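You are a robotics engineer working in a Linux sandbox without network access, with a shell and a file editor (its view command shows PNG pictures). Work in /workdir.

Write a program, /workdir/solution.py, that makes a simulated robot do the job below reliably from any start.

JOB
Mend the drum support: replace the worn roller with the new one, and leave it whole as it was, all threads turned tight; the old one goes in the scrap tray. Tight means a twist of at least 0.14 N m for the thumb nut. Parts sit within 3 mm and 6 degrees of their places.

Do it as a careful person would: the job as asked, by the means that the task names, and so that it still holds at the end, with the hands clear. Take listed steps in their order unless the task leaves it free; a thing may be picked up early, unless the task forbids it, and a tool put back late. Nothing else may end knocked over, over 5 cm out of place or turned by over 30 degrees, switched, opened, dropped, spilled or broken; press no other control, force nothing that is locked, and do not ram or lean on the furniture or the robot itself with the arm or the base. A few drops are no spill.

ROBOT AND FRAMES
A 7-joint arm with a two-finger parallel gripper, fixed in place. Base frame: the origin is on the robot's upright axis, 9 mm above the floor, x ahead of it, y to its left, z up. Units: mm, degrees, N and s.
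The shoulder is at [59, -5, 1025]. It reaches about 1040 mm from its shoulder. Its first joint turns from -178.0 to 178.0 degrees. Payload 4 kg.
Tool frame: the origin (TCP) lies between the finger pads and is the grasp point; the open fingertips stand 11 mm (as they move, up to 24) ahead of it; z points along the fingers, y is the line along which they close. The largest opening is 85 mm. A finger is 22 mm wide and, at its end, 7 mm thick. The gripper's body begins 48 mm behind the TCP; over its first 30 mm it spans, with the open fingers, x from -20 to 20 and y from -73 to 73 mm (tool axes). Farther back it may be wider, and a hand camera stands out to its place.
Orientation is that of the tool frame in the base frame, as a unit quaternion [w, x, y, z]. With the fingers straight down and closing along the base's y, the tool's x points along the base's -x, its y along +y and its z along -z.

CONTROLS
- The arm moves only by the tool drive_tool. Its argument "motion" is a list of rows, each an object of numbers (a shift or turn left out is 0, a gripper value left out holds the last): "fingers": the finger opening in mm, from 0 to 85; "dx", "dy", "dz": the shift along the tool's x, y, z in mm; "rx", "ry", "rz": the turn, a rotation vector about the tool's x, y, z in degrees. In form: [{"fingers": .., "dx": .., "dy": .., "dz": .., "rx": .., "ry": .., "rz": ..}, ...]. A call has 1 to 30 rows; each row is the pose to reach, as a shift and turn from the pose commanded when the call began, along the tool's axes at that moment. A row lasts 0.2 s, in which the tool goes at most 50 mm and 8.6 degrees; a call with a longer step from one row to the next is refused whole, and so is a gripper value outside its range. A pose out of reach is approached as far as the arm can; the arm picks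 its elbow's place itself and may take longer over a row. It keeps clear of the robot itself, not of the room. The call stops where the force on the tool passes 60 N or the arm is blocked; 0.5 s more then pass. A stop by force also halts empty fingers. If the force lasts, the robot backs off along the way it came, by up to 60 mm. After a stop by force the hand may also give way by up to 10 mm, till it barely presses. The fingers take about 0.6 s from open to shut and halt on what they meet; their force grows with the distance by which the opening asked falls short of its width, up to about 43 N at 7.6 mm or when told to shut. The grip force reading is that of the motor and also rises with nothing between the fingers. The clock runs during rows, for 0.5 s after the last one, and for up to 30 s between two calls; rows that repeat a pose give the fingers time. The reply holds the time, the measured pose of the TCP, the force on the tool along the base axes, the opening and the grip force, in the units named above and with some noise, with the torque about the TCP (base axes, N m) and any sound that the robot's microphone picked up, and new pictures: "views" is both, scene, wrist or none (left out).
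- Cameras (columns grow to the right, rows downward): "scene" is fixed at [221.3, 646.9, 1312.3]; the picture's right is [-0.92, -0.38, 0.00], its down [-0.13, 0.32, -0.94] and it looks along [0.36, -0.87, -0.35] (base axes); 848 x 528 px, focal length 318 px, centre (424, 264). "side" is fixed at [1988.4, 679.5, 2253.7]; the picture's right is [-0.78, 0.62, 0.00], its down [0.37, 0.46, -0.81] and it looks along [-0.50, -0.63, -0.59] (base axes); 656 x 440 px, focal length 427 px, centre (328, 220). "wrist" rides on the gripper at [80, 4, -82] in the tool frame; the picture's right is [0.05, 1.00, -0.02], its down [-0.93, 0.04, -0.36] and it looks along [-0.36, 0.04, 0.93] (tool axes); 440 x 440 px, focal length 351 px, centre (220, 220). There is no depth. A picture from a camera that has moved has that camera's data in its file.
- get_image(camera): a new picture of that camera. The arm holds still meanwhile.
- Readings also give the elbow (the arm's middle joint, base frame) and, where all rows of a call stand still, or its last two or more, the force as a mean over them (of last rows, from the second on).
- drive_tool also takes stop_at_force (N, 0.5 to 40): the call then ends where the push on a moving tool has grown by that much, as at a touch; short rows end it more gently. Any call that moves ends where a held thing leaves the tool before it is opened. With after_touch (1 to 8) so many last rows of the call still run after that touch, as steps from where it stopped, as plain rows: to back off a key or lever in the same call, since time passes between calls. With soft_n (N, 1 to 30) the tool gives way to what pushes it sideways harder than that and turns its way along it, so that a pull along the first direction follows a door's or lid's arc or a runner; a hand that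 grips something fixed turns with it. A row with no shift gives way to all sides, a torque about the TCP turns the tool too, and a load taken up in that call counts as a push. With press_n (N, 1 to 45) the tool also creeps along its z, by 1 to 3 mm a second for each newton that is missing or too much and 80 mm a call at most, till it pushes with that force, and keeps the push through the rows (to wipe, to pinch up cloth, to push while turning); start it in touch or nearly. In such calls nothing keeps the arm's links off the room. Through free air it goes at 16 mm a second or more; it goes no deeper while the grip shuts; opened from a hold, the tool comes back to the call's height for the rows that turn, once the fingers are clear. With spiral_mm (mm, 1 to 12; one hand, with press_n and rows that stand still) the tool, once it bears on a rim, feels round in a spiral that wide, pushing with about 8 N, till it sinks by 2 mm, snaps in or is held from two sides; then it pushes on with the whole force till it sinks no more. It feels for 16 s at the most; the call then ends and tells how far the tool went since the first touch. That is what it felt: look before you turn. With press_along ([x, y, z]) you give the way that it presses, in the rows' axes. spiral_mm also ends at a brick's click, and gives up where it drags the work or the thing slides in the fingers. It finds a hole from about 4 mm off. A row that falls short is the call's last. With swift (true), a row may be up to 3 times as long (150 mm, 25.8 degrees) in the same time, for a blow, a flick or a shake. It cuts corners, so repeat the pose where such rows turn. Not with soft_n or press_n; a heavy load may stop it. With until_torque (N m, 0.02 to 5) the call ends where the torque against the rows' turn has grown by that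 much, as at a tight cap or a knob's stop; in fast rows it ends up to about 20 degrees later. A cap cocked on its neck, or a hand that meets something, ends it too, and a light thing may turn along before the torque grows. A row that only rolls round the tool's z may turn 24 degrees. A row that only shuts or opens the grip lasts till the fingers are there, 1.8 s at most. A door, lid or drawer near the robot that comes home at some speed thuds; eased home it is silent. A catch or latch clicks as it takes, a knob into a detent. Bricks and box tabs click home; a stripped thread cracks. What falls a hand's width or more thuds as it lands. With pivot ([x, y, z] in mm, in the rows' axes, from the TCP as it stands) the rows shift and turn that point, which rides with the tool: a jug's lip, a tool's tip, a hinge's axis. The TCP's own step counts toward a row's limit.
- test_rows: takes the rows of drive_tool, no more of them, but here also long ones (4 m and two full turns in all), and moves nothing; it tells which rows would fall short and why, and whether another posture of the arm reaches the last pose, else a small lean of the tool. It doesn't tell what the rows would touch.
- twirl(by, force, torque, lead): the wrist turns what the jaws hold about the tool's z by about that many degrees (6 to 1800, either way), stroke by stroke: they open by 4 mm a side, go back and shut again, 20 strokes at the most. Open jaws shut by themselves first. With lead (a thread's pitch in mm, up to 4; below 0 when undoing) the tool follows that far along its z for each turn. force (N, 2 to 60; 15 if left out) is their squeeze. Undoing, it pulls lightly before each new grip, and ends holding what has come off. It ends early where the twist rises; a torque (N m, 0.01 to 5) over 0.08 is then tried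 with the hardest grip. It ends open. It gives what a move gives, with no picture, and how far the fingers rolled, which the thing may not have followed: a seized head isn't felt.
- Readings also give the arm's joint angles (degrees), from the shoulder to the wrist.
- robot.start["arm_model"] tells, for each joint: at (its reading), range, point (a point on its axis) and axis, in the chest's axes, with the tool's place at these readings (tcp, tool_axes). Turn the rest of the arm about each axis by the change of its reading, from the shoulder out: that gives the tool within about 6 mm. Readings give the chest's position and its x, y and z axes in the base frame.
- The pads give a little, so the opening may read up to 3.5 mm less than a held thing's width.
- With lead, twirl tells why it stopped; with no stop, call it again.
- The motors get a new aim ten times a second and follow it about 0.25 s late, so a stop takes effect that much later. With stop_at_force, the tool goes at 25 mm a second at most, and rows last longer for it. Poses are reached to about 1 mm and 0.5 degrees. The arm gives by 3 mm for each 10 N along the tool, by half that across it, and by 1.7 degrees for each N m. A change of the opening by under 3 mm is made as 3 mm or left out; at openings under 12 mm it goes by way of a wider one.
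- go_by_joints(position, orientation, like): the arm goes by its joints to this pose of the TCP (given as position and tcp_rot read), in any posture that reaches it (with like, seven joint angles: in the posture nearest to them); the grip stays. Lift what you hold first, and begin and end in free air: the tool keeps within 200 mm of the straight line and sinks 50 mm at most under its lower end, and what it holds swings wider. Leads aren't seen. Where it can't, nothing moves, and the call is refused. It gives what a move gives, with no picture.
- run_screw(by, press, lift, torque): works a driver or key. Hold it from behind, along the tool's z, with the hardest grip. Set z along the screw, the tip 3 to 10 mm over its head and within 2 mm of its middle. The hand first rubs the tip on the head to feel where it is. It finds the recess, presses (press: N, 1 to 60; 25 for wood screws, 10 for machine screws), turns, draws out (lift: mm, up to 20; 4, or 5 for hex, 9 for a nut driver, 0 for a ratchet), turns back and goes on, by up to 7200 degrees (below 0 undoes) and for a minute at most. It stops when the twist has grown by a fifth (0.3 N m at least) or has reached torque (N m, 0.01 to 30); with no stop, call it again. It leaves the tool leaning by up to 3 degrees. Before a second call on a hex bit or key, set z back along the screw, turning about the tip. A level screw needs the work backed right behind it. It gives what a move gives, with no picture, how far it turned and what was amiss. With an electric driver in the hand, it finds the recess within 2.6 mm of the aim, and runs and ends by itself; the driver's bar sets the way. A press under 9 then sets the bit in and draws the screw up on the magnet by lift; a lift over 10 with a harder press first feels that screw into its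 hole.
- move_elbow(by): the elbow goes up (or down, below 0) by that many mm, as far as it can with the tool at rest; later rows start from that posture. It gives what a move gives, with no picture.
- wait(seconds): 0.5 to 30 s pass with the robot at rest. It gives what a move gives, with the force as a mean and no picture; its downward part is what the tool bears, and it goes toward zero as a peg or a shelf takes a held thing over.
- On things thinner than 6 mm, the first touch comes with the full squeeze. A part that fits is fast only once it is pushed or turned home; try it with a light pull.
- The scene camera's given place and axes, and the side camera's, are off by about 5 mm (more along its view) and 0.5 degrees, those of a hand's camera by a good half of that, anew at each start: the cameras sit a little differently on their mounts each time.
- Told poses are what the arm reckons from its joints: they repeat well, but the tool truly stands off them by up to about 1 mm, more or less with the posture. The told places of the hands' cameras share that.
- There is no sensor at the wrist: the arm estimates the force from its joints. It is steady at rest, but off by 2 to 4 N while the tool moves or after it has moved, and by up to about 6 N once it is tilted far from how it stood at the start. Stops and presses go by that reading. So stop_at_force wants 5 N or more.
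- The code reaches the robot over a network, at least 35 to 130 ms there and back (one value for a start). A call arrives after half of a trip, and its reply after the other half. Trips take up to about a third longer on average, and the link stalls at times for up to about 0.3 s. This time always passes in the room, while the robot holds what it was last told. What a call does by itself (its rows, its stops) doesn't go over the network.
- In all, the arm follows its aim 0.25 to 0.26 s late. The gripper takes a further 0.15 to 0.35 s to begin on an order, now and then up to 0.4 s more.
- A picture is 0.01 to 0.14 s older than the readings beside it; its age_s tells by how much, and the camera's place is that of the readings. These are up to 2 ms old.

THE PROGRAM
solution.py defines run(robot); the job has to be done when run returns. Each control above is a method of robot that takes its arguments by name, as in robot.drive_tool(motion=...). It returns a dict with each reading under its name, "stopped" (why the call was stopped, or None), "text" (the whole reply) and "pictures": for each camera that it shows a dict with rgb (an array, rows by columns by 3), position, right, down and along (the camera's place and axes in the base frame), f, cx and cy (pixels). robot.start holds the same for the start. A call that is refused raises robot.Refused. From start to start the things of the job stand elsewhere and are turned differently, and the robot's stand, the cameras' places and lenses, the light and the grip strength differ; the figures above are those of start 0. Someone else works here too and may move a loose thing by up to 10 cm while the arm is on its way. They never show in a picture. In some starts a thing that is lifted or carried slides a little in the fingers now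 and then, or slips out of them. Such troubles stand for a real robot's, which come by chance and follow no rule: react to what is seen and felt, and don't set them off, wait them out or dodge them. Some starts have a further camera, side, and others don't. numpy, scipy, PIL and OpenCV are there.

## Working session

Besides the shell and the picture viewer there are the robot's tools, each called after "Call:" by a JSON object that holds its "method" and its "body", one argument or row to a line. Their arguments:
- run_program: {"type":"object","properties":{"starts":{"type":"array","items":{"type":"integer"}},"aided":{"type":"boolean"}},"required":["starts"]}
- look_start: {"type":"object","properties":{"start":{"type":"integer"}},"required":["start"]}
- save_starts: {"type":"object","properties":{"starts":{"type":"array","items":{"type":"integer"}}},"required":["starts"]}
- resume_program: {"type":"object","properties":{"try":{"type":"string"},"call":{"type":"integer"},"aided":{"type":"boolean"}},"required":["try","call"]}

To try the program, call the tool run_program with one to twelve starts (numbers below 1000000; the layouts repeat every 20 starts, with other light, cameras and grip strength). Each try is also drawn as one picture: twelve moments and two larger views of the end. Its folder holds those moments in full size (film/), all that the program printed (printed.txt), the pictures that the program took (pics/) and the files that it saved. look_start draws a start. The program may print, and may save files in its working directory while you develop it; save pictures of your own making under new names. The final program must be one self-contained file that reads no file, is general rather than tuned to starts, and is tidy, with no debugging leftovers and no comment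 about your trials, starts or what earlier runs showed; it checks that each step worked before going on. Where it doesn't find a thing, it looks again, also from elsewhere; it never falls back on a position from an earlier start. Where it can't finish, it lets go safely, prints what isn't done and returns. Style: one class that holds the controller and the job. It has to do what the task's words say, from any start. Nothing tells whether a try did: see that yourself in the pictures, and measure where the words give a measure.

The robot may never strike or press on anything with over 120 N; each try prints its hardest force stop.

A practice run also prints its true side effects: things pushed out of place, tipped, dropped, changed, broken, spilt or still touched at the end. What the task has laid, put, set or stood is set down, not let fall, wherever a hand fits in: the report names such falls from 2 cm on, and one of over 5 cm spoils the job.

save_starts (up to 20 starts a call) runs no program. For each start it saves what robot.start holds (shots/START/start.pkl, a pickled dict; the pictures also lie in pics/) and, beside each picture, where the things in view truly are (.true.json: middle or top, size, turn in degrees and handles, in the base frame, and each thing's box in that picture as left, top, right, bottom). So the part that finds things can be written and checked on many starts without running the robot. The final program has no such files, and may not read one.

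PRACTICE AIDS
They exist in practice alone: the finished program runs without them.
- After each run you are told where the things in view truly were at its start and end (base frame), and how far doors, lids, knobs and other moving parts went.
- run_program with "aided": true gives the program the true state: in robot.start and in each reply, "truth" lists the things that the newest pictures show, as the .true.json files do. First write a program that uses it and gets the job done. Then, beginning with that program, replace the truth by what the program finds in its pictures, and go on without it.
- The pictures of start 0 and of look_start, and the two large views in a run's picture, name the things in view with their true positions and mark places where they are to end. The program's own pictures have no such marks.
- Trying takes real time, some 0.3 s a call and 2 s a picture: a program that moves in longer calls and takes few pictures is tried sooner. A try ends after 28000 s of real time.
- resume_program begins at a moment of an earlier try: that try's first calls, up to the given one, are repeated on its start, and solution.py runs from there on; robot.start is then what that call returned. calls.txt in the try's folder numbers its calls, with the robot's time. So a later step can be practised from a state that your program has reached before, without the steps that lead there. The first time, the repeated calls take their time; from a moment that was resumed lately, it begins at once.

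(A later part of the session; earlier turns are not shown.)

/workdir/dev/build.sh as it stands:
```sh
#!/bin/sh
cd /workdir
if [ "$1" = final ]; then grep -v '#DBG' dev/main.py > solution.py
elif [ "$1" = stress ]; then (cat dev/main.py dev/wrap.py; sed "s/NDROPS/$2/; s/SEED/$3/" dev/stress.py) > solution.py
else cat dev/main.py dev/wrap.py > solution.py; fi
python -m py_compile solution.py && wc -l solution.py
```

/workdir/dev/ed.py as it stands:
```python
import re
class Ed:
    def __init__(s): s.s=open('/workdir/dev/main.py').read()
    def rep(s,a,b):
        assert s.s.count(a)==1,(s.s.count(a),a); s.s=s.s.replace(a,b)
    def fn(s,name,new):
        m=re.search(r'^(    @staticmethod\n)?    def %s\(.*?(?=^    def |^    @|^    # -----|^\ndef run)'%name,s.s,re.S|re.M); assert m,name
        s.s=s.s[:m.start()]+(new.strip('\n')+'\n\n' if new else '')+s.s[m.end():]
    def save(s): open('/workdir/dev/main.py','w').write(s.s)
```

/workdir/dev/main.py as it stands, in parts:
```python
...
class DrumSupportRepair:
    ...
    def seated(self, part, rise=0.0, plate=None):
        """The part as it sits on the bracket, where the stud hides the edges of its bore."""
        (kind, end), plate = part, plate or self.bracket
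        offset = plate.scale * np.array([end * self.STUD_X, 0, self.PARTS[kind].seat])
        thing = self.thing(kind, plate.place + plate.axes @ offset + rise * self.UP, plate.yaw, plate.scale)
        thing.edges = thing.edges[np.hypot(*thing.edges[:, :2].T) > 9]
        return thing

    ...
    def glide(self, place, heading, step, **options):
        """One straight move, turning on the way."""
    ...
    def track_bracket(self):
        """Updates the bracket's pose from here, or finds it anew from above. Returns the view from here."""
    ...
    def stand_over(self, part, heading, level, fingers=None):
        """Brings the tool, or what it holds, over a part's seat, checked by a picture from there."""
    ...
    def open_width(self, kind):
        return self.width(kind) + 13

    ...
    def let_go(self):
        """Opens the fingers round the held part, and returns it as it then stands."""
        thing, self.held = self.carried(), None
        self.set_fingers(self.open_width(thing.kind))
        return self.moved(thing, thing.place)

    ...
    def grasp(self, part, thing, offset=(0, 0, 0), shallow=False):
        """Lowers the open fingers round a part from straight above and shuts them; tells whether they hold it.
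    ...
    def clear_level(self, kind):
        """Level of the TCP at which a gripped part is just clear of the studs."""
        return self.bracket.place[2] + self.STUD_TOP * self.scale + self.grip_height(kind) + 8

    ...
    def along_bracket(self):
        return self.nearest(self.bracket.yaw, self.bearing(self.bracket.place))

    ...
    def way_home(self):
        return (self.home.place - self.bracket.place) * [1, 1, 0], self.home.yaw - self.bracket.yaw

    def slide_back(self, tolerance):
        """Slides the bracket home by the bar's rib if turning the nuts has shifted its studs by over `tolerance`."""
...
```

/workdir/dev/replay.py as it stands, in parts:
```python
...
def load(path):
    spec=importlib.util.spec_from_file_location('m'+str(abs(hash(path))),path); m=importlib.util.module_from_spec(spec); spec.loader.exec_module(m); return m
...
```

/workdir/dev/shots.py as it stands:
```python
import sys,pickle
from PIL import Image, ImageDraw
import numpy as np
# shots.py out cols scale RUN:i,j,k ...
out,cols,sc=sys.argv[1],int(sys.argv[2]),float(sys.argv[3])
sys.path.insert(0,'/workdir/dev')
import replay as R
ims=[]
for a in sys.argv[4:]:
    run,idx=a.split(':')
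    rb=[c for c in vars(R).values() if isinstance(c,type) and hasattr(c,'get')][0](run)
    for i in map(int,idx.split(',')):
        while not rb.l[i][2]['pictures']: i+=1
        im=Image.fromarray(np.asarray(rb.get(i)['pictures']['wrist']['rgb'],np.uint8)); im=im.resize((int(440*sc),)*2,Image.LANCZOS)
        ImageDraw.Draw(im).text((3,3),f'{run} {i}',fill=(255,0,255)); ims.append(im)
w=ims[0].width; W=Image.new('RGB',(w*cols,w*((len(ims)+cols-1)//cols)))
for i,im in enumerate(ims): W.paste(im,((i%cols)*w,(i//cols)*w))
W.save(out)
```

```bash
cd /workdir && cat > /tmp/e1.py <<'E'
import sys; sys.path.insert(0,'/workdir/dev')
from ed import Ed
e=Ed()
e.fn('slide_back','''    def slide_back(self, tolerance):
        """Slides the bracket home by the bar's rib if turning the nuts has shifted its studs by over `tolerance`.

        Arm and pads give before the bracket moves, so what the first slide leaves over is pushed twice as far.
        """
        bar = ('bar', 0)
        for gain in (1, 2, 2):
            self.stand_over(bar, self.along_bracket(), self.clear_level('bar'), self.open_width('bar'))
            shift, turn = (self.home.place - self.bracket.place) * [1, 1, 0], self.home.yaw - self.bracket.yaw
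            self.log(' off home', shift, turn)  #DBG
            if np.linalg.norm(shift) + self.STUD_X * abs(np.radians(turn)) < tolerance:
                return
            if self.grasp(bar, self.seated(bar)):
                push = shift + np.clip((gain - 1) * shift, -5, 5)
                if self.glide(self.place + push, self.heading + turn, 2, stop_at_force=15):
                    self.bracket = self.home
                self.log(' slid', self.reply['wrist_force'], self.reply['stopped'])  #DBG
                self.let_go()
''')
e.rep('''    def way_home(self):
        return (self.home.place - self.bracket.place) * [1, 1, 0], self.home.yaw - self.bracket.yaw

''','')
e.rep("for gain in (1, 2, 2):","for extra in (0, 5, 5):")
e.rep("push = shift + np.clip((gain - 1) * shift, -5, 5)","push = shift + np.clip(shift, -extra, extra)")
e.rep("self.slide_back, 2),","self.slide_back, 2.5),")
e.save()
E
python /tmp/e1.py; sh dev/build.sh; grep -n -A32 'def screw_on' dev/main.py
```

```text
1460 solution.py
1302:    def screw_on(self, nut):
1303-        """Starts a nut on its stud, runs it down and checks that it is both seated and tight.
1304-
1305-        The bracket is loose, so the strokes near the seat are slow and end as soon as the twist grows.
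1306-        """
1307-        self.bring_to_stud(nut)
1308-        if self.held and np.hypot(*self.held.place[:2]) > 2:
1309-            self.let_go()
1310-        may_be_down = False
1311-        for _ in range(30):
1312-            if not self.held:
1313-                self.straddle_nut(nut, self.SWING)
1314-            rise = self.mounted[nut]
1315-            if rise > 2.2:
1316-                self.turn_nut(nut, 2 * self.SWING, press=0.8, until_torque=0.38)
1317-                self.let_go()
1318-            elif not may_be_down:
1319-                may_be_down = not self.turn_nut(nut, 180, press=0.8, step=12, until_torque=0.22) or rise < 1.1
1320-                self.let_go()
1321-            else:
1322-                tight, may_be_down = self.bears_twist(nut), False
1323-                self.slide_back(tolerance=25)
1324-                if tight:
1325-                    self.rise()
1326-                    return
1327-        raise RuntimeError('a thumb nut could not be tightened')
1328-
1329-    # ------------------------------------------------------------------ the job
1330-
1331-    def remove(self, part):
1332-        """Takes a part off the bracket and parks it on the board."""
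1333-        if part[0] == 'nut':
1334-            self.unscrew(part)
```

```bash
cd /workdir && cat > /tmp/e1.py <<'E'
import sys; sys.path.insert(0,'/workdir/dev')
from ed import Ed
e=Ed()
e.fn('slide_back','''    def way_home(self):
        return (self.home.place - self.bracket.place) * [1, 1, 0], self.home.yaw - self.bracket.yaw

    def slide_back(self, tolerance):
        """Slides the bracket home by the bar's rib if turning the nuts has shifted its studs by over `tolerance`.

        Arm and pads give before the bracket moves, so what the first slide leaves over is pushed farther.
        """
        bar = ('bar', 0)
        for extra in (0, 5, 5):
            self.track_bracket()
            shift, turn = self.way_home()
            self.log(' off home', shift, turn)  #DBG
            if np.linalg.norm(shift) + self.STUD_X * abs(np.radians(turn)) < tolerance:
                return
            self.stand_over(bar, self.along_bracket(), self.clear_level('bar'), self.open_width('bar'))
            if self.grasp(bar, self.seated(bar)):
                shift, turn = self.way_home()
                push = shift + np.clip(shift, -extra, extra)
                if self.glide(self.place + push, self.heading + turn, 2, stop_at_force=15):
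                    self.bracket = self.home
                self.log(' slid', self.reply['wrist_force'], self.reply['stopped'])  #DBG
                self.let_go()
''')
e.save()
E
python /tmp/e1.py; sh dev/build.sh
```

```text
1465 solution.py
```

Call:
{"method": "run_program", "body": {
  "starts": [1615,1817,908,201,64,18,69,70],
  "aided": true
}}

```text
start 1615: the program ran to its end; ended at 918 s after 573 calls; force stops 0; side effects: none; picture: runs/028_start1615/film.png
truly, at the start (base frame, mm): roller bracket middle [505.0, 276.0, 788.0], turned -66.0 degrees; new roller middle [345.0, 458.0, 762.0], turned 160.0 degrees; spacer middle [478.0, 337.0, 797.0], turned -66.0 degrees; new roller middle [532.0, 216.0, 779.0], turned -66.0 degrees; spacer middle [532.0, 216.0, 797.0], turned -66.0 degrees; keeper bar middle [505.0, 276.0, 813.0], turned -66.0 degrees; thumb nut middle [478.0, 337.0, 819.0], turned -51.0 degrees; thumb nut middle [532.0, 216.0, 818.0], turned -66.0 degrees; worn roller middle [478.0, 337.0, 779.0], turned -66.0 degrees; scrap top [695.0, 116.0, 756.0], turned -170.0 degrees; dryer roller parts board middle [542.0, 291.0, 747.0], turned -50.0 degrees; scrap tray middle [695.0, 116.0, 766.0], turned -170.0 degrees
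truly, at the end (base frame, mm): roller bracket middle [506.0, 274.0, 788.0], turned -66.0 degrees; new roller middle [479.0, 334.0, 779.0], turned -146.0 degrees; spacer middle [479.0, 334.0, 797.0], turned -87.0 degrees; new roller middle [533.0, 214.0, 779.0], turned -66.0 degrees; spacer middle [533.0, 214.0, 797.0], turned -65.0 degrees; keeper bar middle [505.0, 275.0, 813.0], turned -66.0 degrees; thumb nut middle [479.0, 335.0, 818.0], turned 12.0 degrees; thumb nut middle [533.0, 214.0, 818.0], turned -136.0 degrees; worn roller middle [693.0, 117.0, 766.0], turned -82.0 degrees; scrap top [695.0, 116.0, 756.0], turned -170.0 degrees; scrap tray middle [695.0, 116.0, 766.0], turned -170.0 degrees; dryer roller parts board middle [542.0, 291.0, 747.0], turned -50.0 degrees; drum support leaflet middle [733.0, 447.0, 876.0], turned -50.0 degrees
The bar slipped out of the fingers.
The roller is replaced, both nuts are tight and the worn roller is in the tray.

start 1817: the program ran to its end; ended at 864 s after 523 calls; force stops 0; side effects: none; picture: runs/028_start1817/film.png
truly, at the start (base frame, mm): roller bracket middle [522.0, 249.0, 778.0], turned -61.0 degrees; new roller middle [339.0, 481.0, 752.0], turned -57.0 degrees; spacer middle [490.0, 308.0, 787.0], turned -61.0 degrees; new roller middle [555.0, 190.0, 769.0], turned -61.0 degrees; keeper bar middle [522.0, 249.0, 804.0], turned -61.0 degrees; thumb nut middle [490.0, 308.0, 808.0], turned -61.0 degrees; thumb nut middle [555.0, 190.0, 811.0], turned -73.0 degrees; worn roller middle [490.0, 308.0, 769.0], turned -61.0 degrees; scrap top [699.0, 80.0, 745.0], turned -69.0 degrees; dryer roller parts board middle [505.0, 249.0, 737.0], turned -42.0 degrees;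 small orange t-shirt middle [188.0, 747.0, 763.0], its own corners (two of the hem, then the upper outer ends) [[175.0, 716.0, 741.0], [197.0, 731.0, 734.0], [291.0, 734.0, 733.0], [95.0, 794.0, 734.0]], the middle of its top edge [205.0, 791.0, 734.0], 21% lying open
truly, at the end (base frame, mm): roller bracket middle [521.0, 249.0, 778.0], turned -61.0 degrees; new roller middle [489.0, 308.0, 769.0], turned -60.0 degrees; new roller middle [553.0, 190.0, 769.0], turned -61.0 degrees; keeper bar middle [521.0, 249.0, 804.0], turned -61.0 degrees; thumb nut middle [488.0, 308.0, 808.0], turned 116.0 degrees; thumb nut middle [554.0, 190.0, 808.0], turned -153.0 degrees; worn roller middle [699.0, 80.0, 756.0], turned -69.0 degrees; scrap top [700.0, 80.0, 745.0], turned -69.0 degrees; scrap tray middle [700.0, 80.0, 756.0], turned -69.0 degrees; dryer roller parts board middle [505.0, 249.0, 737.0], turned -42.0 degrees; drum support leaflet middle [661.0, 453.0, 865.0], turned -44.0 degrees
The new roller has shifted in the fingers or would not go on; it is gripped anew.
The roller is replaced, both nuts are tight and the worn roller is in the tray.

start 908: the program ran to its end; ended at 820 s after 498 calls; force stops 0; side effects: none; picture: runs/028_start908/film.png
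truly, at the start (base frame, mm): roller bracket middle [516.0, 260.0, 789.0], turned -42.0 degrees; new roller middle [379.0, 473.0, 763.0], turned 18.0 degrees; spacer middle [466.0, 304.0, 798.0], turned -42.0 degrees; new roller middle [566.0, 215.0, 780.0], turned -42.0 degrees; keeper bar middle [516.0, 260.0, 814.0], turned -42.0 degrees; thumb nut middle [466.0, 304.0, 819.0], turned -42.0 degrees; thumb nut middle [566.0, 215.0, 819.0], turned -42.0 degrees; worn roller middle [466.0, 304.0, 780.0], turned -42.0 degrees; scrap top [729.0, 165.0, 756.0], turned 102.0 degrees
truly, at the end (base frame, mm): roller bracket middle [516.0, 259.0, 789.0], turned -42.0 degrees; new roller middle [466.0, 304.0, 780.0], turned 81.0 degrees; spacer middle [467.0, 304.0, 798.0], turned -54.0 degrees; new roller middle [566.0, 215.0, 780.0], turned -42.0 degrees; keeper bar middle [516.0, 261.0, 814.0], turned -42.0 degrees; thumb nut middle [467.0, 304.0, 819.0], turned -5.0 degrees; thumb nut middle [566.0, 215.0, 819.0], turned -48.0 degrees; worn roller middle [728.0, 164.0, 767.0], turned -79.0 degrees; scrap top [729.0, 165.0, 756.0], turned 102.0 degrees; scrap tray middle [729.0, 165.0, 766.0], turned 102.0 degrees; dryer roller parts board middle [591.0, 232.0, 748.0], turned -44.0 degrees; drum support leaflet middle [782.0, 431.0, 877.0], turned -52.0 degrees
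The roller is replaced, both nuts are tight and the worn roller is in the tray.

start 201: the program ran to its end; ended at 923 s after 523 calls; force stops 0; side effects: dr nut1 on the floor; picture: runs/028_start201/film.png
truly, at the start (base frame, mm): roller bracket middle [404.0, -317.0, 771.0], turned -88.0 degrees; new roller middle [450.0, -24.0, 745.0], turned -166.0 degrees; spacer middle [401.0, -249.0, 781.0], turned -88.0 degrees; new roller middle [407.0, -384.0, 762.0], turned -88.0 degrees; spacer middle [407.0, -384.0, 781.0], turned -88.0 degrees; keeper bar middle [404.0, -317.0, 797.0], turned -88.0 degrees; thumb nut middle [401.0, -249.0, 804.0], turned 24.0 degrees; thumb nut middle [407.0, -384.0, 801.0], turned -88.0 degrees; worn roller middle [401.0, -249.0, 762.0], turned -88.0 degrees; scrap top [460.0, -540.0, 738.0], turned -47.0 degrees; dryer roller parts board middle [447.0, -294.0, 730.0], turned -89.0 degrees; scrap tray middle [460.0, -540.0, 748.0], turned -47.0 degrees
truly, at the end (base frame, mm): roller bracket middle [404.0, -320.0, 771.0], turned -88.0 degrees; new roller middle [402.0, -253.0, 762.0], turned -75.0 degrees; new roller middle [406.0, -387.0, 762.0], turned -88.0 degrees; keeper bar middle [405.0, -321.0, 797.0], turned -88.0 degrees; thumb nut middle [402.0, -253.0, 801.0], turned -82.0 degrees; thumb nut middle [127.0, -468.0, -1.0], turned -145.0 degrees; worn roller middle [461.0, -540.0, 749.0], turned -137.0 degrees; scrap top [461.0, -541.0, 738.0], turned -47.0 degrees; dryer roller parts board middle [447.0, -295.0, 730.0], turned -89.0 degrees; drum support leaflet middle [716.0, -296.0, 859.0], turned -97.0 degrees
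The spacer has shifted in the fingers or would not go on; it is gripped anew.
Stopped: the nut was not found. Not done: tighten the second nut, put the support back where it stood, see that the worn roller is still in the tray.

start 64: the program ran to its end; ended at 998 s after 633 calls; force stops 0; side effects: none; picture: runs/028_start64/film.png
truly, at the start (base frame, mm): roller bracket middle [527.0, 234.0, 785.0], turned -46.0 degrees; new roller middle [356.0, 345.0, 758.0], turned -96.0 degrees; spacer middle [478.0, 284.0, 795.0], turned -46.0 degrees; new roller middle [575.0, 184.0, 776.0], turned -46.0 degrees; spacer middle [575.0, 184.0, 795.0], turned -46.0 degrees; keeper bar middle [527.0, 234.0, 812.0], turned -46.0 degrees; thumb nut middle [478.0, 284.0, 817.0], turned 61.0 degrees; thumb nut middle [575.0, 184.0, 817.0], turned -46.0 degrees; worn roller middle [478.0, 284.0, 776.0], turned -46.0 degrees; scrap top [774.0, 85.0, 751.0], turned 159.0 degrees
truly, at the end (base frame, mm): roller bracket middle [526.0, 234.0, 785.0], turned -46.0 degrees; new roller middle [477.0, 283.0, 776.0], turned -7.0 degrees; spacer middle [478.0, 283.0, 795.0], turned -31.0 degrees; new roller middle [575.0, 184.0, 776.0], turned -46.0 degrees; spacer middle [574.0, 184.0, 795.0], turned -46.0 degrees; keeper bar middle [526.0, 235.0, 812.0], turned -46.0 degrees; thumb nut middle [478.0, 283.0, 817.0], turned -178.0 degrees; thumb nut middle [575.0, 184.0, 817.0], turned 129.0 degrees; worn roller middle [772.0, 84.0, 762.0], turned -111.0 degrees; scrap top [775.0, 85.0, 751.0], turned 159.0 degrees; scrap tray middle [775.0, 85.0, 761.0], turned 159.0 degrees; dryer roller parts board middle [585.0, 232.0, 743.0], turned -40.0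 degrees; drum support leaflet middle [736.0, 437.0, 872.0], turned -44.0 degrees
The nut has shifted in the fingers or would not go on; it is gripped anew.
The roller is replaced, both nuts are tight and the worn roller is in the tray.

start 18: the program ran to its end; ended at 805 s after 514 calls; force stops 0; side effects: none; picture: runs/028_start18/film.png
truly, at the start (base frame, mm): roller bracket middle [522.0, 223.0, 789.0], turned -58.0 degrees; new roller middle [346.0, 486.0, 763.0], turned -81.0 degrees; new roller middle [558.0, 166.0, 781.0], turned -58.0 degrees; keeper bar middle [522.0, 223.0, 815.0], turned -58.0 degrees; thumb nut middle [486.0, 279.0, 820.0], turned -40.0 degrees; thumb nut middle [558.0, 166.0, 819.0], turned -58.0 degrees; worn roller middle [486.0, 279.0, 781.0], turned -58.0 degrees; scrap top [715.0, 92.0, 757.0], turned 173.0 degrees
truly, at the end (base frame, mm): roller bracket middle [522.0, 222.0, 789.0], turned -57.0 degrees; new roller middle [486.0, 278.0, 781.0], turned -18.0 degrees; new roller middle [558.0, 166.0, 781.0], turned -57.0 degrees; keeper bar middle [523.0, 222.0, 815.0], turned -57.0 degrees; thumb nut middle [486.0, 278.0, 819.0], turned -100.0 degrees; thumb nut middle [558.0, 166.0, 819.0], turned 155.0 degrees; worn roller middle [714.0, 92.0, 767.0], turned -97.0 degrees; scrap top [715.0, 92.0, 757.0], turned 173.0 degrees; scrap tray middle [715.0, 92.0, 767.0], turned 173.0 degrees; dryer roller parts board middle [539.0, 260.0, 749.0], turned -51.0 degrees; drum support leaflet middle [732.0, 418.0, 877.0], turned -54.0 degrees
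The roller is replaced, both nuts are tight and the worn roller is in the tray.

start 69: the program ran to its end; ended at 861 s after 529 calls; force stops 0; side effects: none; picture: runs/028_start69/film.png
truly, at the start (base frame, mm): roller bracket middle [583.0, 252.0, 770.0], turned -63.0 degrees; new roller middle [406.0, 493.0, 744.0], turned -169.0 degrees; spacer middle [553.0, 311.0, 779.0], turned -63.0 degrees; new roller middle [612.0, 193.0, 761.0], turned -63.0 degrees; keeper bar middle [583.0, 252.0, 795.0], turned -63.0 degrees; thumb nut middle [553.0, 311.0, 800.0], turned 173.0 degrees; thumb nut middle [612.0, 193.0, 800.0], turned 74.0 degrees; worn roller middle [553.0, 311.0, 761.0], turned -63.0 degrees; scrap top [715.0, 110.0, 738.0], turned 136.0 degrees
truly, at the end (base frame, mm): roller bracket middle [583.0, 252.0, 770.0], turned -64.0 degrees; new roller middle [554.0, 311.0, 761.0], turned -142.0 degrees; new roller middle [612.0, 193.0, 761.0], turned -64.0 degrees; keeper bar middle [583.0, 253.0, 795.0], turned -64.0 degrees; thumb nut middle [553.0, 312.0, 799.0], turned -21.0 degrees; thumb nut middle [612.0, 193.0, 799.0], turned 30.0 degrees; worn roller middle [715.0, 113.0, 748.0], turned 135.0 degrees; scrap top [715.0, 111.0, 738.0], turned 136.0 degrees; scrap tray middle [715.0, 111.0, 749.0], turned 136.0 degrees; dryer roller parts board middle [539.0, 273.0, 730.0], turned -50.0 degrees; drum support leaflet middle [763.0, 425.0, 858.0], turned -48.0 degrees
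The nut has shifted in the fingers or would not go on; it is gripped anew.
The roller is replaced, both nuts are tight and the worn roller is in the tray.

start 70: the program ran to its end; ended at 964 s after 598 calls; force stops 0; side effects: none; picture: runs/028_start70/film.png
truly, at the start (base frame, mm): roller bracket middle [243.0, 513.0, 772.0], turned 6.0 degrees; new roller middle [37.0, 586.0, 746.0], turned -7.0 degrees; spacer middle [177.0, 505.0, 782.0], turned 6.0 degrees; new roller middle [310.0, 520.0, 764.0], turned 6.0 degrees; keeper bar middle [243.0, 513.0, 798.0], turned 6.0 degrees; thumb nut middle [177.0, 505.0, 804.0], turned 83.0 degrees; thumb nut middle [310.0, 520.0, 804.0], turned 44.0 degrees; worn roller middle [177.0, 505.0, 764.0], turned 6.0 degrees; scrap top [469.0, 528.0, 740.0], turned 153.0 degrees; dryer roller parts board middle [219.0, 501.0, 731.0], turned 1.0 degrees; scrap tray middle [469.0, 528.0, 750.0], turned 153.0 degrees
truly, at the end (base frame, mm): roller bracket middle [243.0, 512.0, 772.0], turned 6.0 degrees; new roller middle [176.0, 505.0, 764.0], turned -121.0 degrees; new roller middle [309.0, 519.0, 764.0], turned 6.0 degrees; keeper bar middle [244.0, 513.0, 798.0], turned 6.0 degrees; thumb nut middle [176.0, 505.0, 803.0], turned 59.0 degrees; thumb nut middle [310.0, 519.0, 803.0], turned 41.0 degrees; worn roller middle [468.0, 527.0, 750.0], turned -27.0 degrees; scrap top [469.0, 528.0, 740.0], turned 153.0 degrees; scrap tray middle [469.0, 528.0, 750.0], turned 153.0 degrees; dryer roller parts board middle [219.0, 501.0, 731.0], turned 1.0 degrees; drum support leaflet middle [166.0, 764.0, 860.0], turned -5.0 degrees
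The nut slipped out of the fingers.
The spacer slipped out of the fingers.
The roller is replaced, both nuts are tight and the worn roller is in the tray.
```

```bash
cd /workdir && grep -E "STEP|set down|free spot|pick|grasp|!!|blocked|in hand \[" runs/028_start201/log.txt | cut -c1-150 | head -64; python - <<'E'
import pickle,numpy as np
l=pickle.load(open('/workdir/runs/028_start201/log.pkl','rb')); last=None
for i,c in enumerate(l):
    r=c[2]
    if not r.get('pictures'): continue
    N=sorted((tuple(int(round(x/3)*3) for x in t['centre']),t.get('tilt')) for t in r.get('truth') or [] if t['name']=='thumb nut' and t['centre'][2]<790)
    if N and N!=last: print(i,N); last=N
E
```

```text
0 t0 STEP find the work
33 t59 STEP undo the first nut
117 t213   free spot ('bar', 0) [ 492.65 -324.15  733.92] 91.27 25.40
117 t213   free spot ('nut', -1) [ 212.65 -372.15  733.92] 421.27 26.15
122 t224  set down ('nut', -1) -14.00 [-1.5, -0.7, -1.3]
123 !! None ['heard: thud']
124 !! None ['heard: thud']
124 t226 STEP undo the second nut
179 t324   free spot ('bar', 0) [ 492.65 -324.15  733.92] 91.63 25.16
179 t324   free spot ('nut', 1) [ 500.65 -188.15  733.92] 121.63 30.52
184 t335  set down ('nut', 1) 2.98 [-1.6, 0.2, -0.5]
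186 t338 STEP take off the bar
193 t347  grasp ('bar', 0) -0.07 (0, 0, 0)
195 t350   free spot ('bar', 0) [ 500.65 -340.15  733.92] 91.70 28.08
200 t360  set down ('bar', 0) 0.06 [-1.9, 1.4, 0.2]
202 t363 STEP take off the spacer
211 t373  grasp ('spacer', 1) 0.11 (0, 0, 0)
213 t377   free spot ('spacer', 1) [ 372.65 -148.15  733.92] 91.62 37.64
218 t385  set down ('spacer', 1) -0.78 [-0.5, -1.3, 0.3]
220 t388 STEP scrap the worn roller
229 t400  grasp ('worn roller', 1) -1.00 (0, 0, 0)
239 t419  set down ('worn roller', 1) -0.37 [-0.8, 0.4, 0.4]
244 t426 STEP fit the new roller
249 t436  pick ('new roller', 1) 0 [449.87 -24.01 733.92] 0.00 0.00 [0. 0.] 1.00
255 t444  grasp ('new roller', 1) 0.20 [0. 0. 0.]
256 t444   in hand [-0.18  0.1  25.18] 0.23
269 t464 STEP refit the spacer
275 t470  pick ('spacer', 1) 0 [ 372.97 -147.73  733.92] 0.00 0.00 [0. 0.] 1.00
278 t475  grasp ('spacer', 1) -0.79 [0. 0. 0.]
279 t476   in hand [-0.13  0.18 27.78] 104.95
284 t481   free spot ('spacer', 1) [ 396.65 -156.15  733.92] 91.59 29.15
289 t491  set down ('spacer', 1) -2.42 [-1.2, 0.3, 1.0]
296 t500  pick ('spacer', 1) 0 [ 397.54 -156.95  733.92] 0.00 0.00 [0. 0.] 0.95
300 t505  grasp ('spacer', 1) -0.79 [0. 0. 0.]
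301 t506   in hand [-0.23  0.26 27.38] 89.60
312 t522 STEP refit the bar
318 t530  pick ('bar', 0) 0 [ 501.51 -339.8   733.92] 0.00 91.52 [0. 0.] 0.97
324 t537  grasp ('bar', 0) -0.07 [0. 0. 0.]
325 t537   in hand [ 0.86  0.09 32.48] 0.11
336 t552 STEP tighten the first nut
342 t559  pick ('nut', 1) 0 [ 500.73 -188.76  733.92] 0.00 0.00 [0. 0.] 0.91
345 t564  grasp ('nut', 1) -0.94 [0. 0. 0.]
346 t564   in hand [ 0.35 -0.05 29.28] 119.59
411 !! stopped in row 15: the torque grew by the amount asked; the commanded pose is now the measured one []
438 t735 STEP tighten the second nut
459 t773  pick ('nut', -1) 90 [ 374.15 -340.81  733.92] 0.00 182.96 [0. 0.] 0.39
504 t878  pick ('nut', -1) 90 [ 339.   -356.15  738.46] 4.54 0.27 [0. 0.] 0.56
128 [((126, -468, 0), 180)]
189 [((126, -468, 0), 180), ((501, -189, 741), 0)]
350 [((126, -468, 0), 180)]
```

```bash
cd /workdir && python dev/shots.py /tmp/n.png 3 1.1 028_start201:3,7,25,28,31 && python - <<'E'
from PIL import Image
a=Image.open('/tmp/n.png'); b=Image.open('/workdir/runs/028_start201/dbg_board.png').convert('RGB').resize((484,484),Image.NEAREST); a.paste(b,(968,484)); a.save('/tmp/n.png')
E
grep -h ' board ' runs/028_start201/log.txt; for r in runs/01[6-9]_* runs/02[478]_*; do echo $(grep -h ' board ' $r/log.txt | head -1 | cut -d' ' -f5-) $(basename $r); done | awk '{w=($1<$2)?$1:$2; l=($1<$2)?$2:$1; printf "%.0f x %.0f %s; ", w,l,$5}'
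```

```text
30 t50  board 561.27 881.43 -89.50 159.30
231 x 754 016_start41; 219 x 737 016_start46; 229 x 720 016_start47; 237 x 737 016_start48; 226 x 720 016_start49; 237 x 738 016_start50; 221 x 734 016_start51; 230 x 705 016_start52; 239 x 738 017_start48; 236 x 736 017_start50; 231 x 703 017_start52; 227 x 723 017_start53; 241 x 752 017_start54; 224 x 746 017_start55; 232 x 731 017_start56; 231 x 718 017_start57; 237 x 745 017_start58; 222 x 738 017_start59; 220 x 707 017_start60; 232 x 756 017_start61; 222 x 702 018_start0; 230 x 750 018_start1; 237 x 713 018_start2; 224 x 726 018_start4; 219 x 702 018_start5; 221 x 741 018_start6; 539 x 719 018_start7; 235 x 736 018_start8; 236 x 738 019_start10; 222 x 738 019_start11; 231 x 705 019_start12; 229 x 720 019_start13; 238 x 745 019_start14; 225 x 748 019_start15; 232 x 731 019_start16; 225 x 718 019_start9; 233 x 719 024_start17; 278 x 746 024_start18; 225 x 667 024_start19; 236 x 719 024_start23; 237 x 711 024_start42; 240 x 712 024_start62; 236 x 715 024_start63; 225 x 725 024_start64; 220 x 702 024_start65; 219 x 740 024_start66; 240 x 720 024_start67; 240 x 739 024_start68; 239 x 750 027_start1514; 226 x 746 027_start1615; 233 x 724 027_start1817; 557 x 877 027_start201; 223 x 723 027_start64; 238 x 741 027_start908; 226 x 743 028_start1615; 278 x 747 028_start18; 232 x 724 028_start1817; 561 x 881 028_start201; 224 x 724 028_start64; 226 x 720 028_start69; 237 x 739 028_start70; 237 x 740 028_start908; 
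```

View /tmp/n.png

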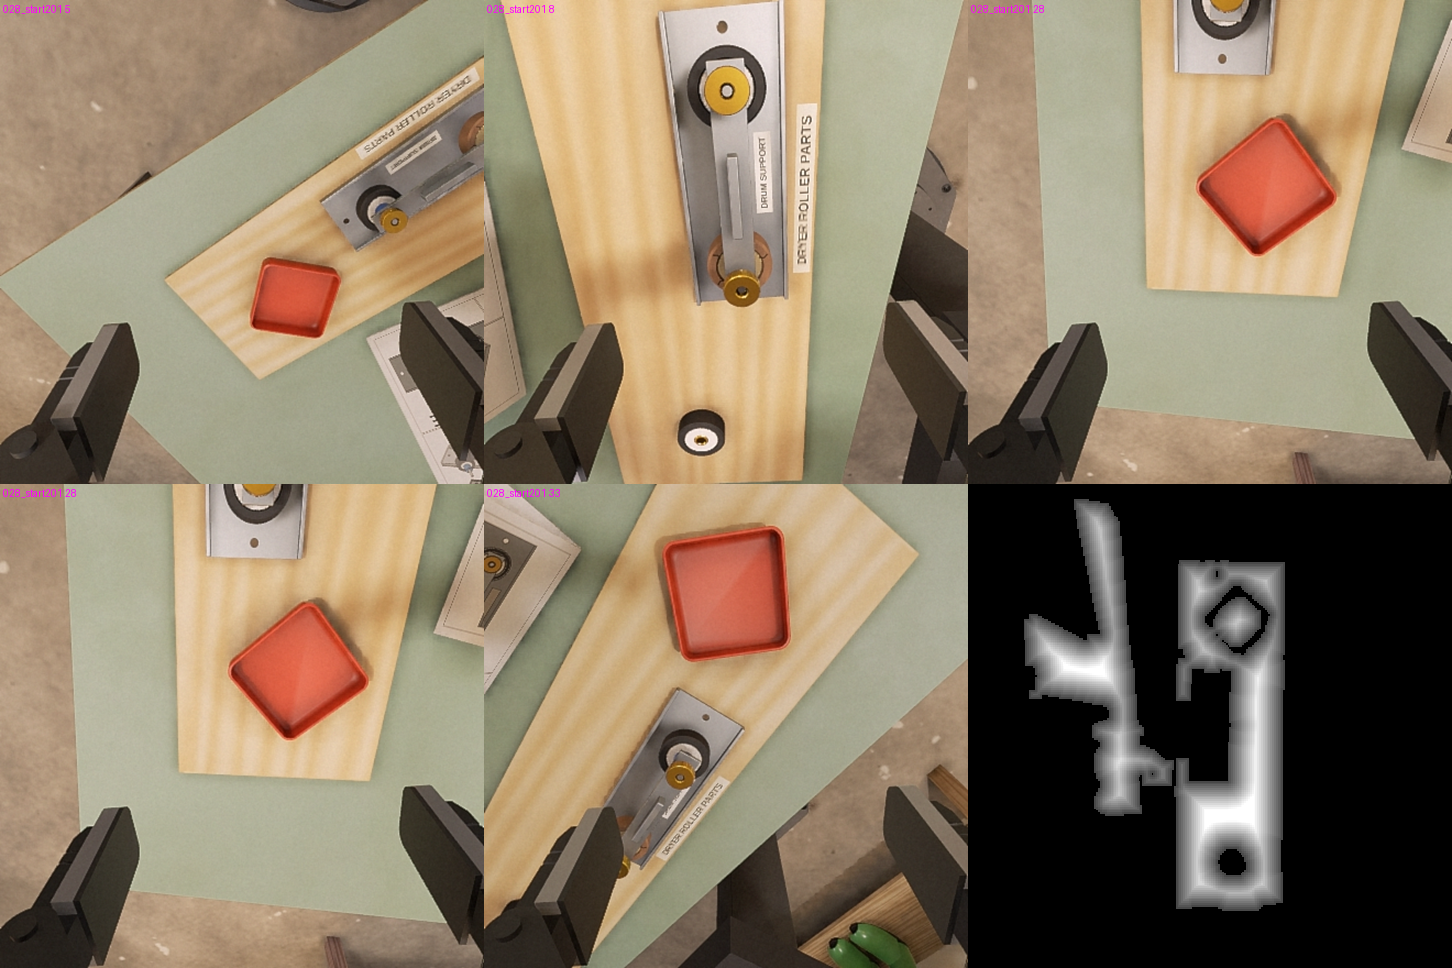

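```bash
cd /workdir && ls runs | tail -20 && wc -l dev/main.py && grep -n "    def " dev/main.py
```

```text
026_start1514
026_start1615
026_start1716
026_start1817
026_start1918
026_start2019
027_start1514
027_start1615
027_start1817
027_start201
027_start64
027_start908
028_start1615
028_start18
028_start1817
028_start201
028_start64
028_start69
028_start70
028_start908
1430 dev/main.py
36:    def __init__(self, robot):
58:    def bearing(vector):
62:    def direction(angle):
66:    def nearest(angle, to, period=360):
70:    def rotation(vector):
74:    def ring(radius, z, count, x=0.0, facing=0):
81:    def line(start, stop, count, brightness=1.0):
85:    def lying(self, walls):
97:    def make_shapes(self):
136:    def thing(self, kind, place, yaw=0.0, scale=None, tilt=0):
141:    def moved(self, thing, place, yaw=None, lean=(0, 0)):
148:    def is_oblong(thing):
151:    def seated(self, part, rise=0.0, plate=None):
159:    def known_things(self, but=None):
165:    def edges_of(things):
170:    def slices(things):
177:    def distance(points, piece):
182:    def gap(self, points, things, above=-np.inf):
189:    def size_up_arm(self):
197:    def measured_pose(self):
201:    def adopt_measured_pose(self):
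208:    def fingertips(opening):
212:    def width(self, kind):
215:    def waist(self, kind, tilt):
220:    def grip_height(self, kind, tilt=0):
225:    def lean_at(self, places):
232:    def attitude(self, place, heading):
238:    def drive(self, poses, fingers=None, **options):
253:    def fell_short(self):
256:    def heed_slip(self):
264:    def glide(self, place, heading, step, **options):
274:    def roll(self, angle, press=0.0, advance=0.0, step=23.9, **options):
283:    def move(self, place, heading=None, fingers=None):
296:    def take_posture(self, place):
307:    def rise(self, height=TRAVEL):
312:    def travel(self, place, heading, height=TRAVEL, fingers=None):
317:    def inward(self, place):
321:    def feel_to(self, level, step=2.0, force=6):
325:    def blocked_before(self, level, step=2.0, force=6):
335:    def centre_on(self, place, yaw=None, tolerance=0.4):
347:    def set_fingers(self, opening):
350:    def carried(self):
358:    def note_held(self, part, thing):
363:    def grips(self, kind):
368:    def look(self):
379:    def look_at(self, place, height, heading=None, ahead=30):
388:    def camera(self, view, bias=None):
392:    def project(self, view, points, bias=None):
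398:    def sample(image, pixels):
401:    def in_sight(self, view, points, covers=()):
419:    def share_in_sight(self, view, things):
422:    def plan(self, view, image, middle, half, cell):
431:    def tint(rgb):
434:    def tint_at(self, view, thing, points):
438:    def has_its_colour(self, view, thing):
448:    def showing(edges, to_eye):
452:    def trace(self, view, things, covers, bias, reach):
477:    def fit(self, views, model, guess, spread, covers=(), reaches=(6, 4, 2.5, 1.5, 1.5), bias=None):
487:        def misses(at, traces):
507:    def refine(self, views, thing, shift=3, lift=0, turn=3, lean=0, **options):
509:        def model(numbers):
516:    def refine_loose(self, views, thing, reaches):
529:    def candidates(self, view, things, middle, radius, cell, yaws, count=4):
565:    def whole_bracket(self, numbers, scale=None, nut_rises=None):
575:    def spot_bracket(self, view, middles, radius, cell, yaws):
585:    def sweep(self):
600:    def reconcile(self, sightings):
607:        def misses(numbers):
614:    def measure_bracket(self, view, numbers):
642:    def find_bracket(self):
660:    def touch_bracket(self):
677:    def fit_bracket(self, view, place, yaw):
682:        def model(numbers):
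699:    def track_bracket(self):
714:    def stand_over(self, part, heading, level, fingers=None):
735:    def map_board(self, views, half=130, cell=4):
758:    def room_at(self, points):
763:    def lookouts(self):
769:    def spot_tray(self, view, half=150, cell=2):
787:    def find_tray(self):
801:    def spot_part(self, view, part, middle, radius):
826:    def search(self, part):
835:    def survey(self, views):
852:    def open_width(self, kind):
855:    def hand_room(self, kind, places, heading, things):
865:    def slant_room(self, places, heading, things):
872:    def awkwardness(self, place, heading):
877:    def roomiest_grip(self, thing, things, failed=(), step=15):
879:        def merit(grip):
890:    def detour(self, part, places):
900:    def free_spot(self, part, slanted=False):
929:    def let_go(self):
935:    def still_held(self):
942:    def see_in_hand(self, view, thing):
945:    def grasp(self, part, thing, offset=(0, 0, 0), shallow=False):
968:    def examine(self, views, thing):
980:    def close_in(self, part, failed):
1005:    def reach_slanted(self, thing, tilt, slant):
1016:    def tip_up(self, thing):
1030:    def set_right(self, thing):
1039:    def pick_up(self, part):
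1060:    def set_down(self, place, heading):
1079:    def park(self):
1092:    def clear_level(self, kind):
1096:    def height_on_stud(self, view, part):
1107:    def along_bracket(self):
1110:    def is_on_stud(self, part):
1122:    def draw_off(self, part):
1134:    def take_off(self, part):
1143:    def sits_as_gripped(self, view):
1149:    def lower_onto_stud(self, part):
1172:    def bring_to_stud(self, part):
1191:    def put_on(self, part):
1205:    def straddle_nut(self, nut, winding):
1219:    def turn_nut(self, nut, angle, firm=False, **options):
1233:    def wrench(self, nut, angle):
1244:    def comes_free(self, idle_force):
1255:    def unscrew(self, nut):
1274:    def bears_twist(self, nut):
1283:    def way_home(self):
1286:    def slide_back(self, tolerance):
1307:    def screw_on(self, nut):
1336:    def remove(self, part):
1349:    def offset_in_tray(self, part):
1357:    def heading_into_tray(self):
1361:    def put_in_tray(self, part):
1376:    def scrap(self, part):
1380:    def check_scrap(self, part):
1384:    def prepare(self):
1389:    def withdraw(self):
1401:    def run(self):
```

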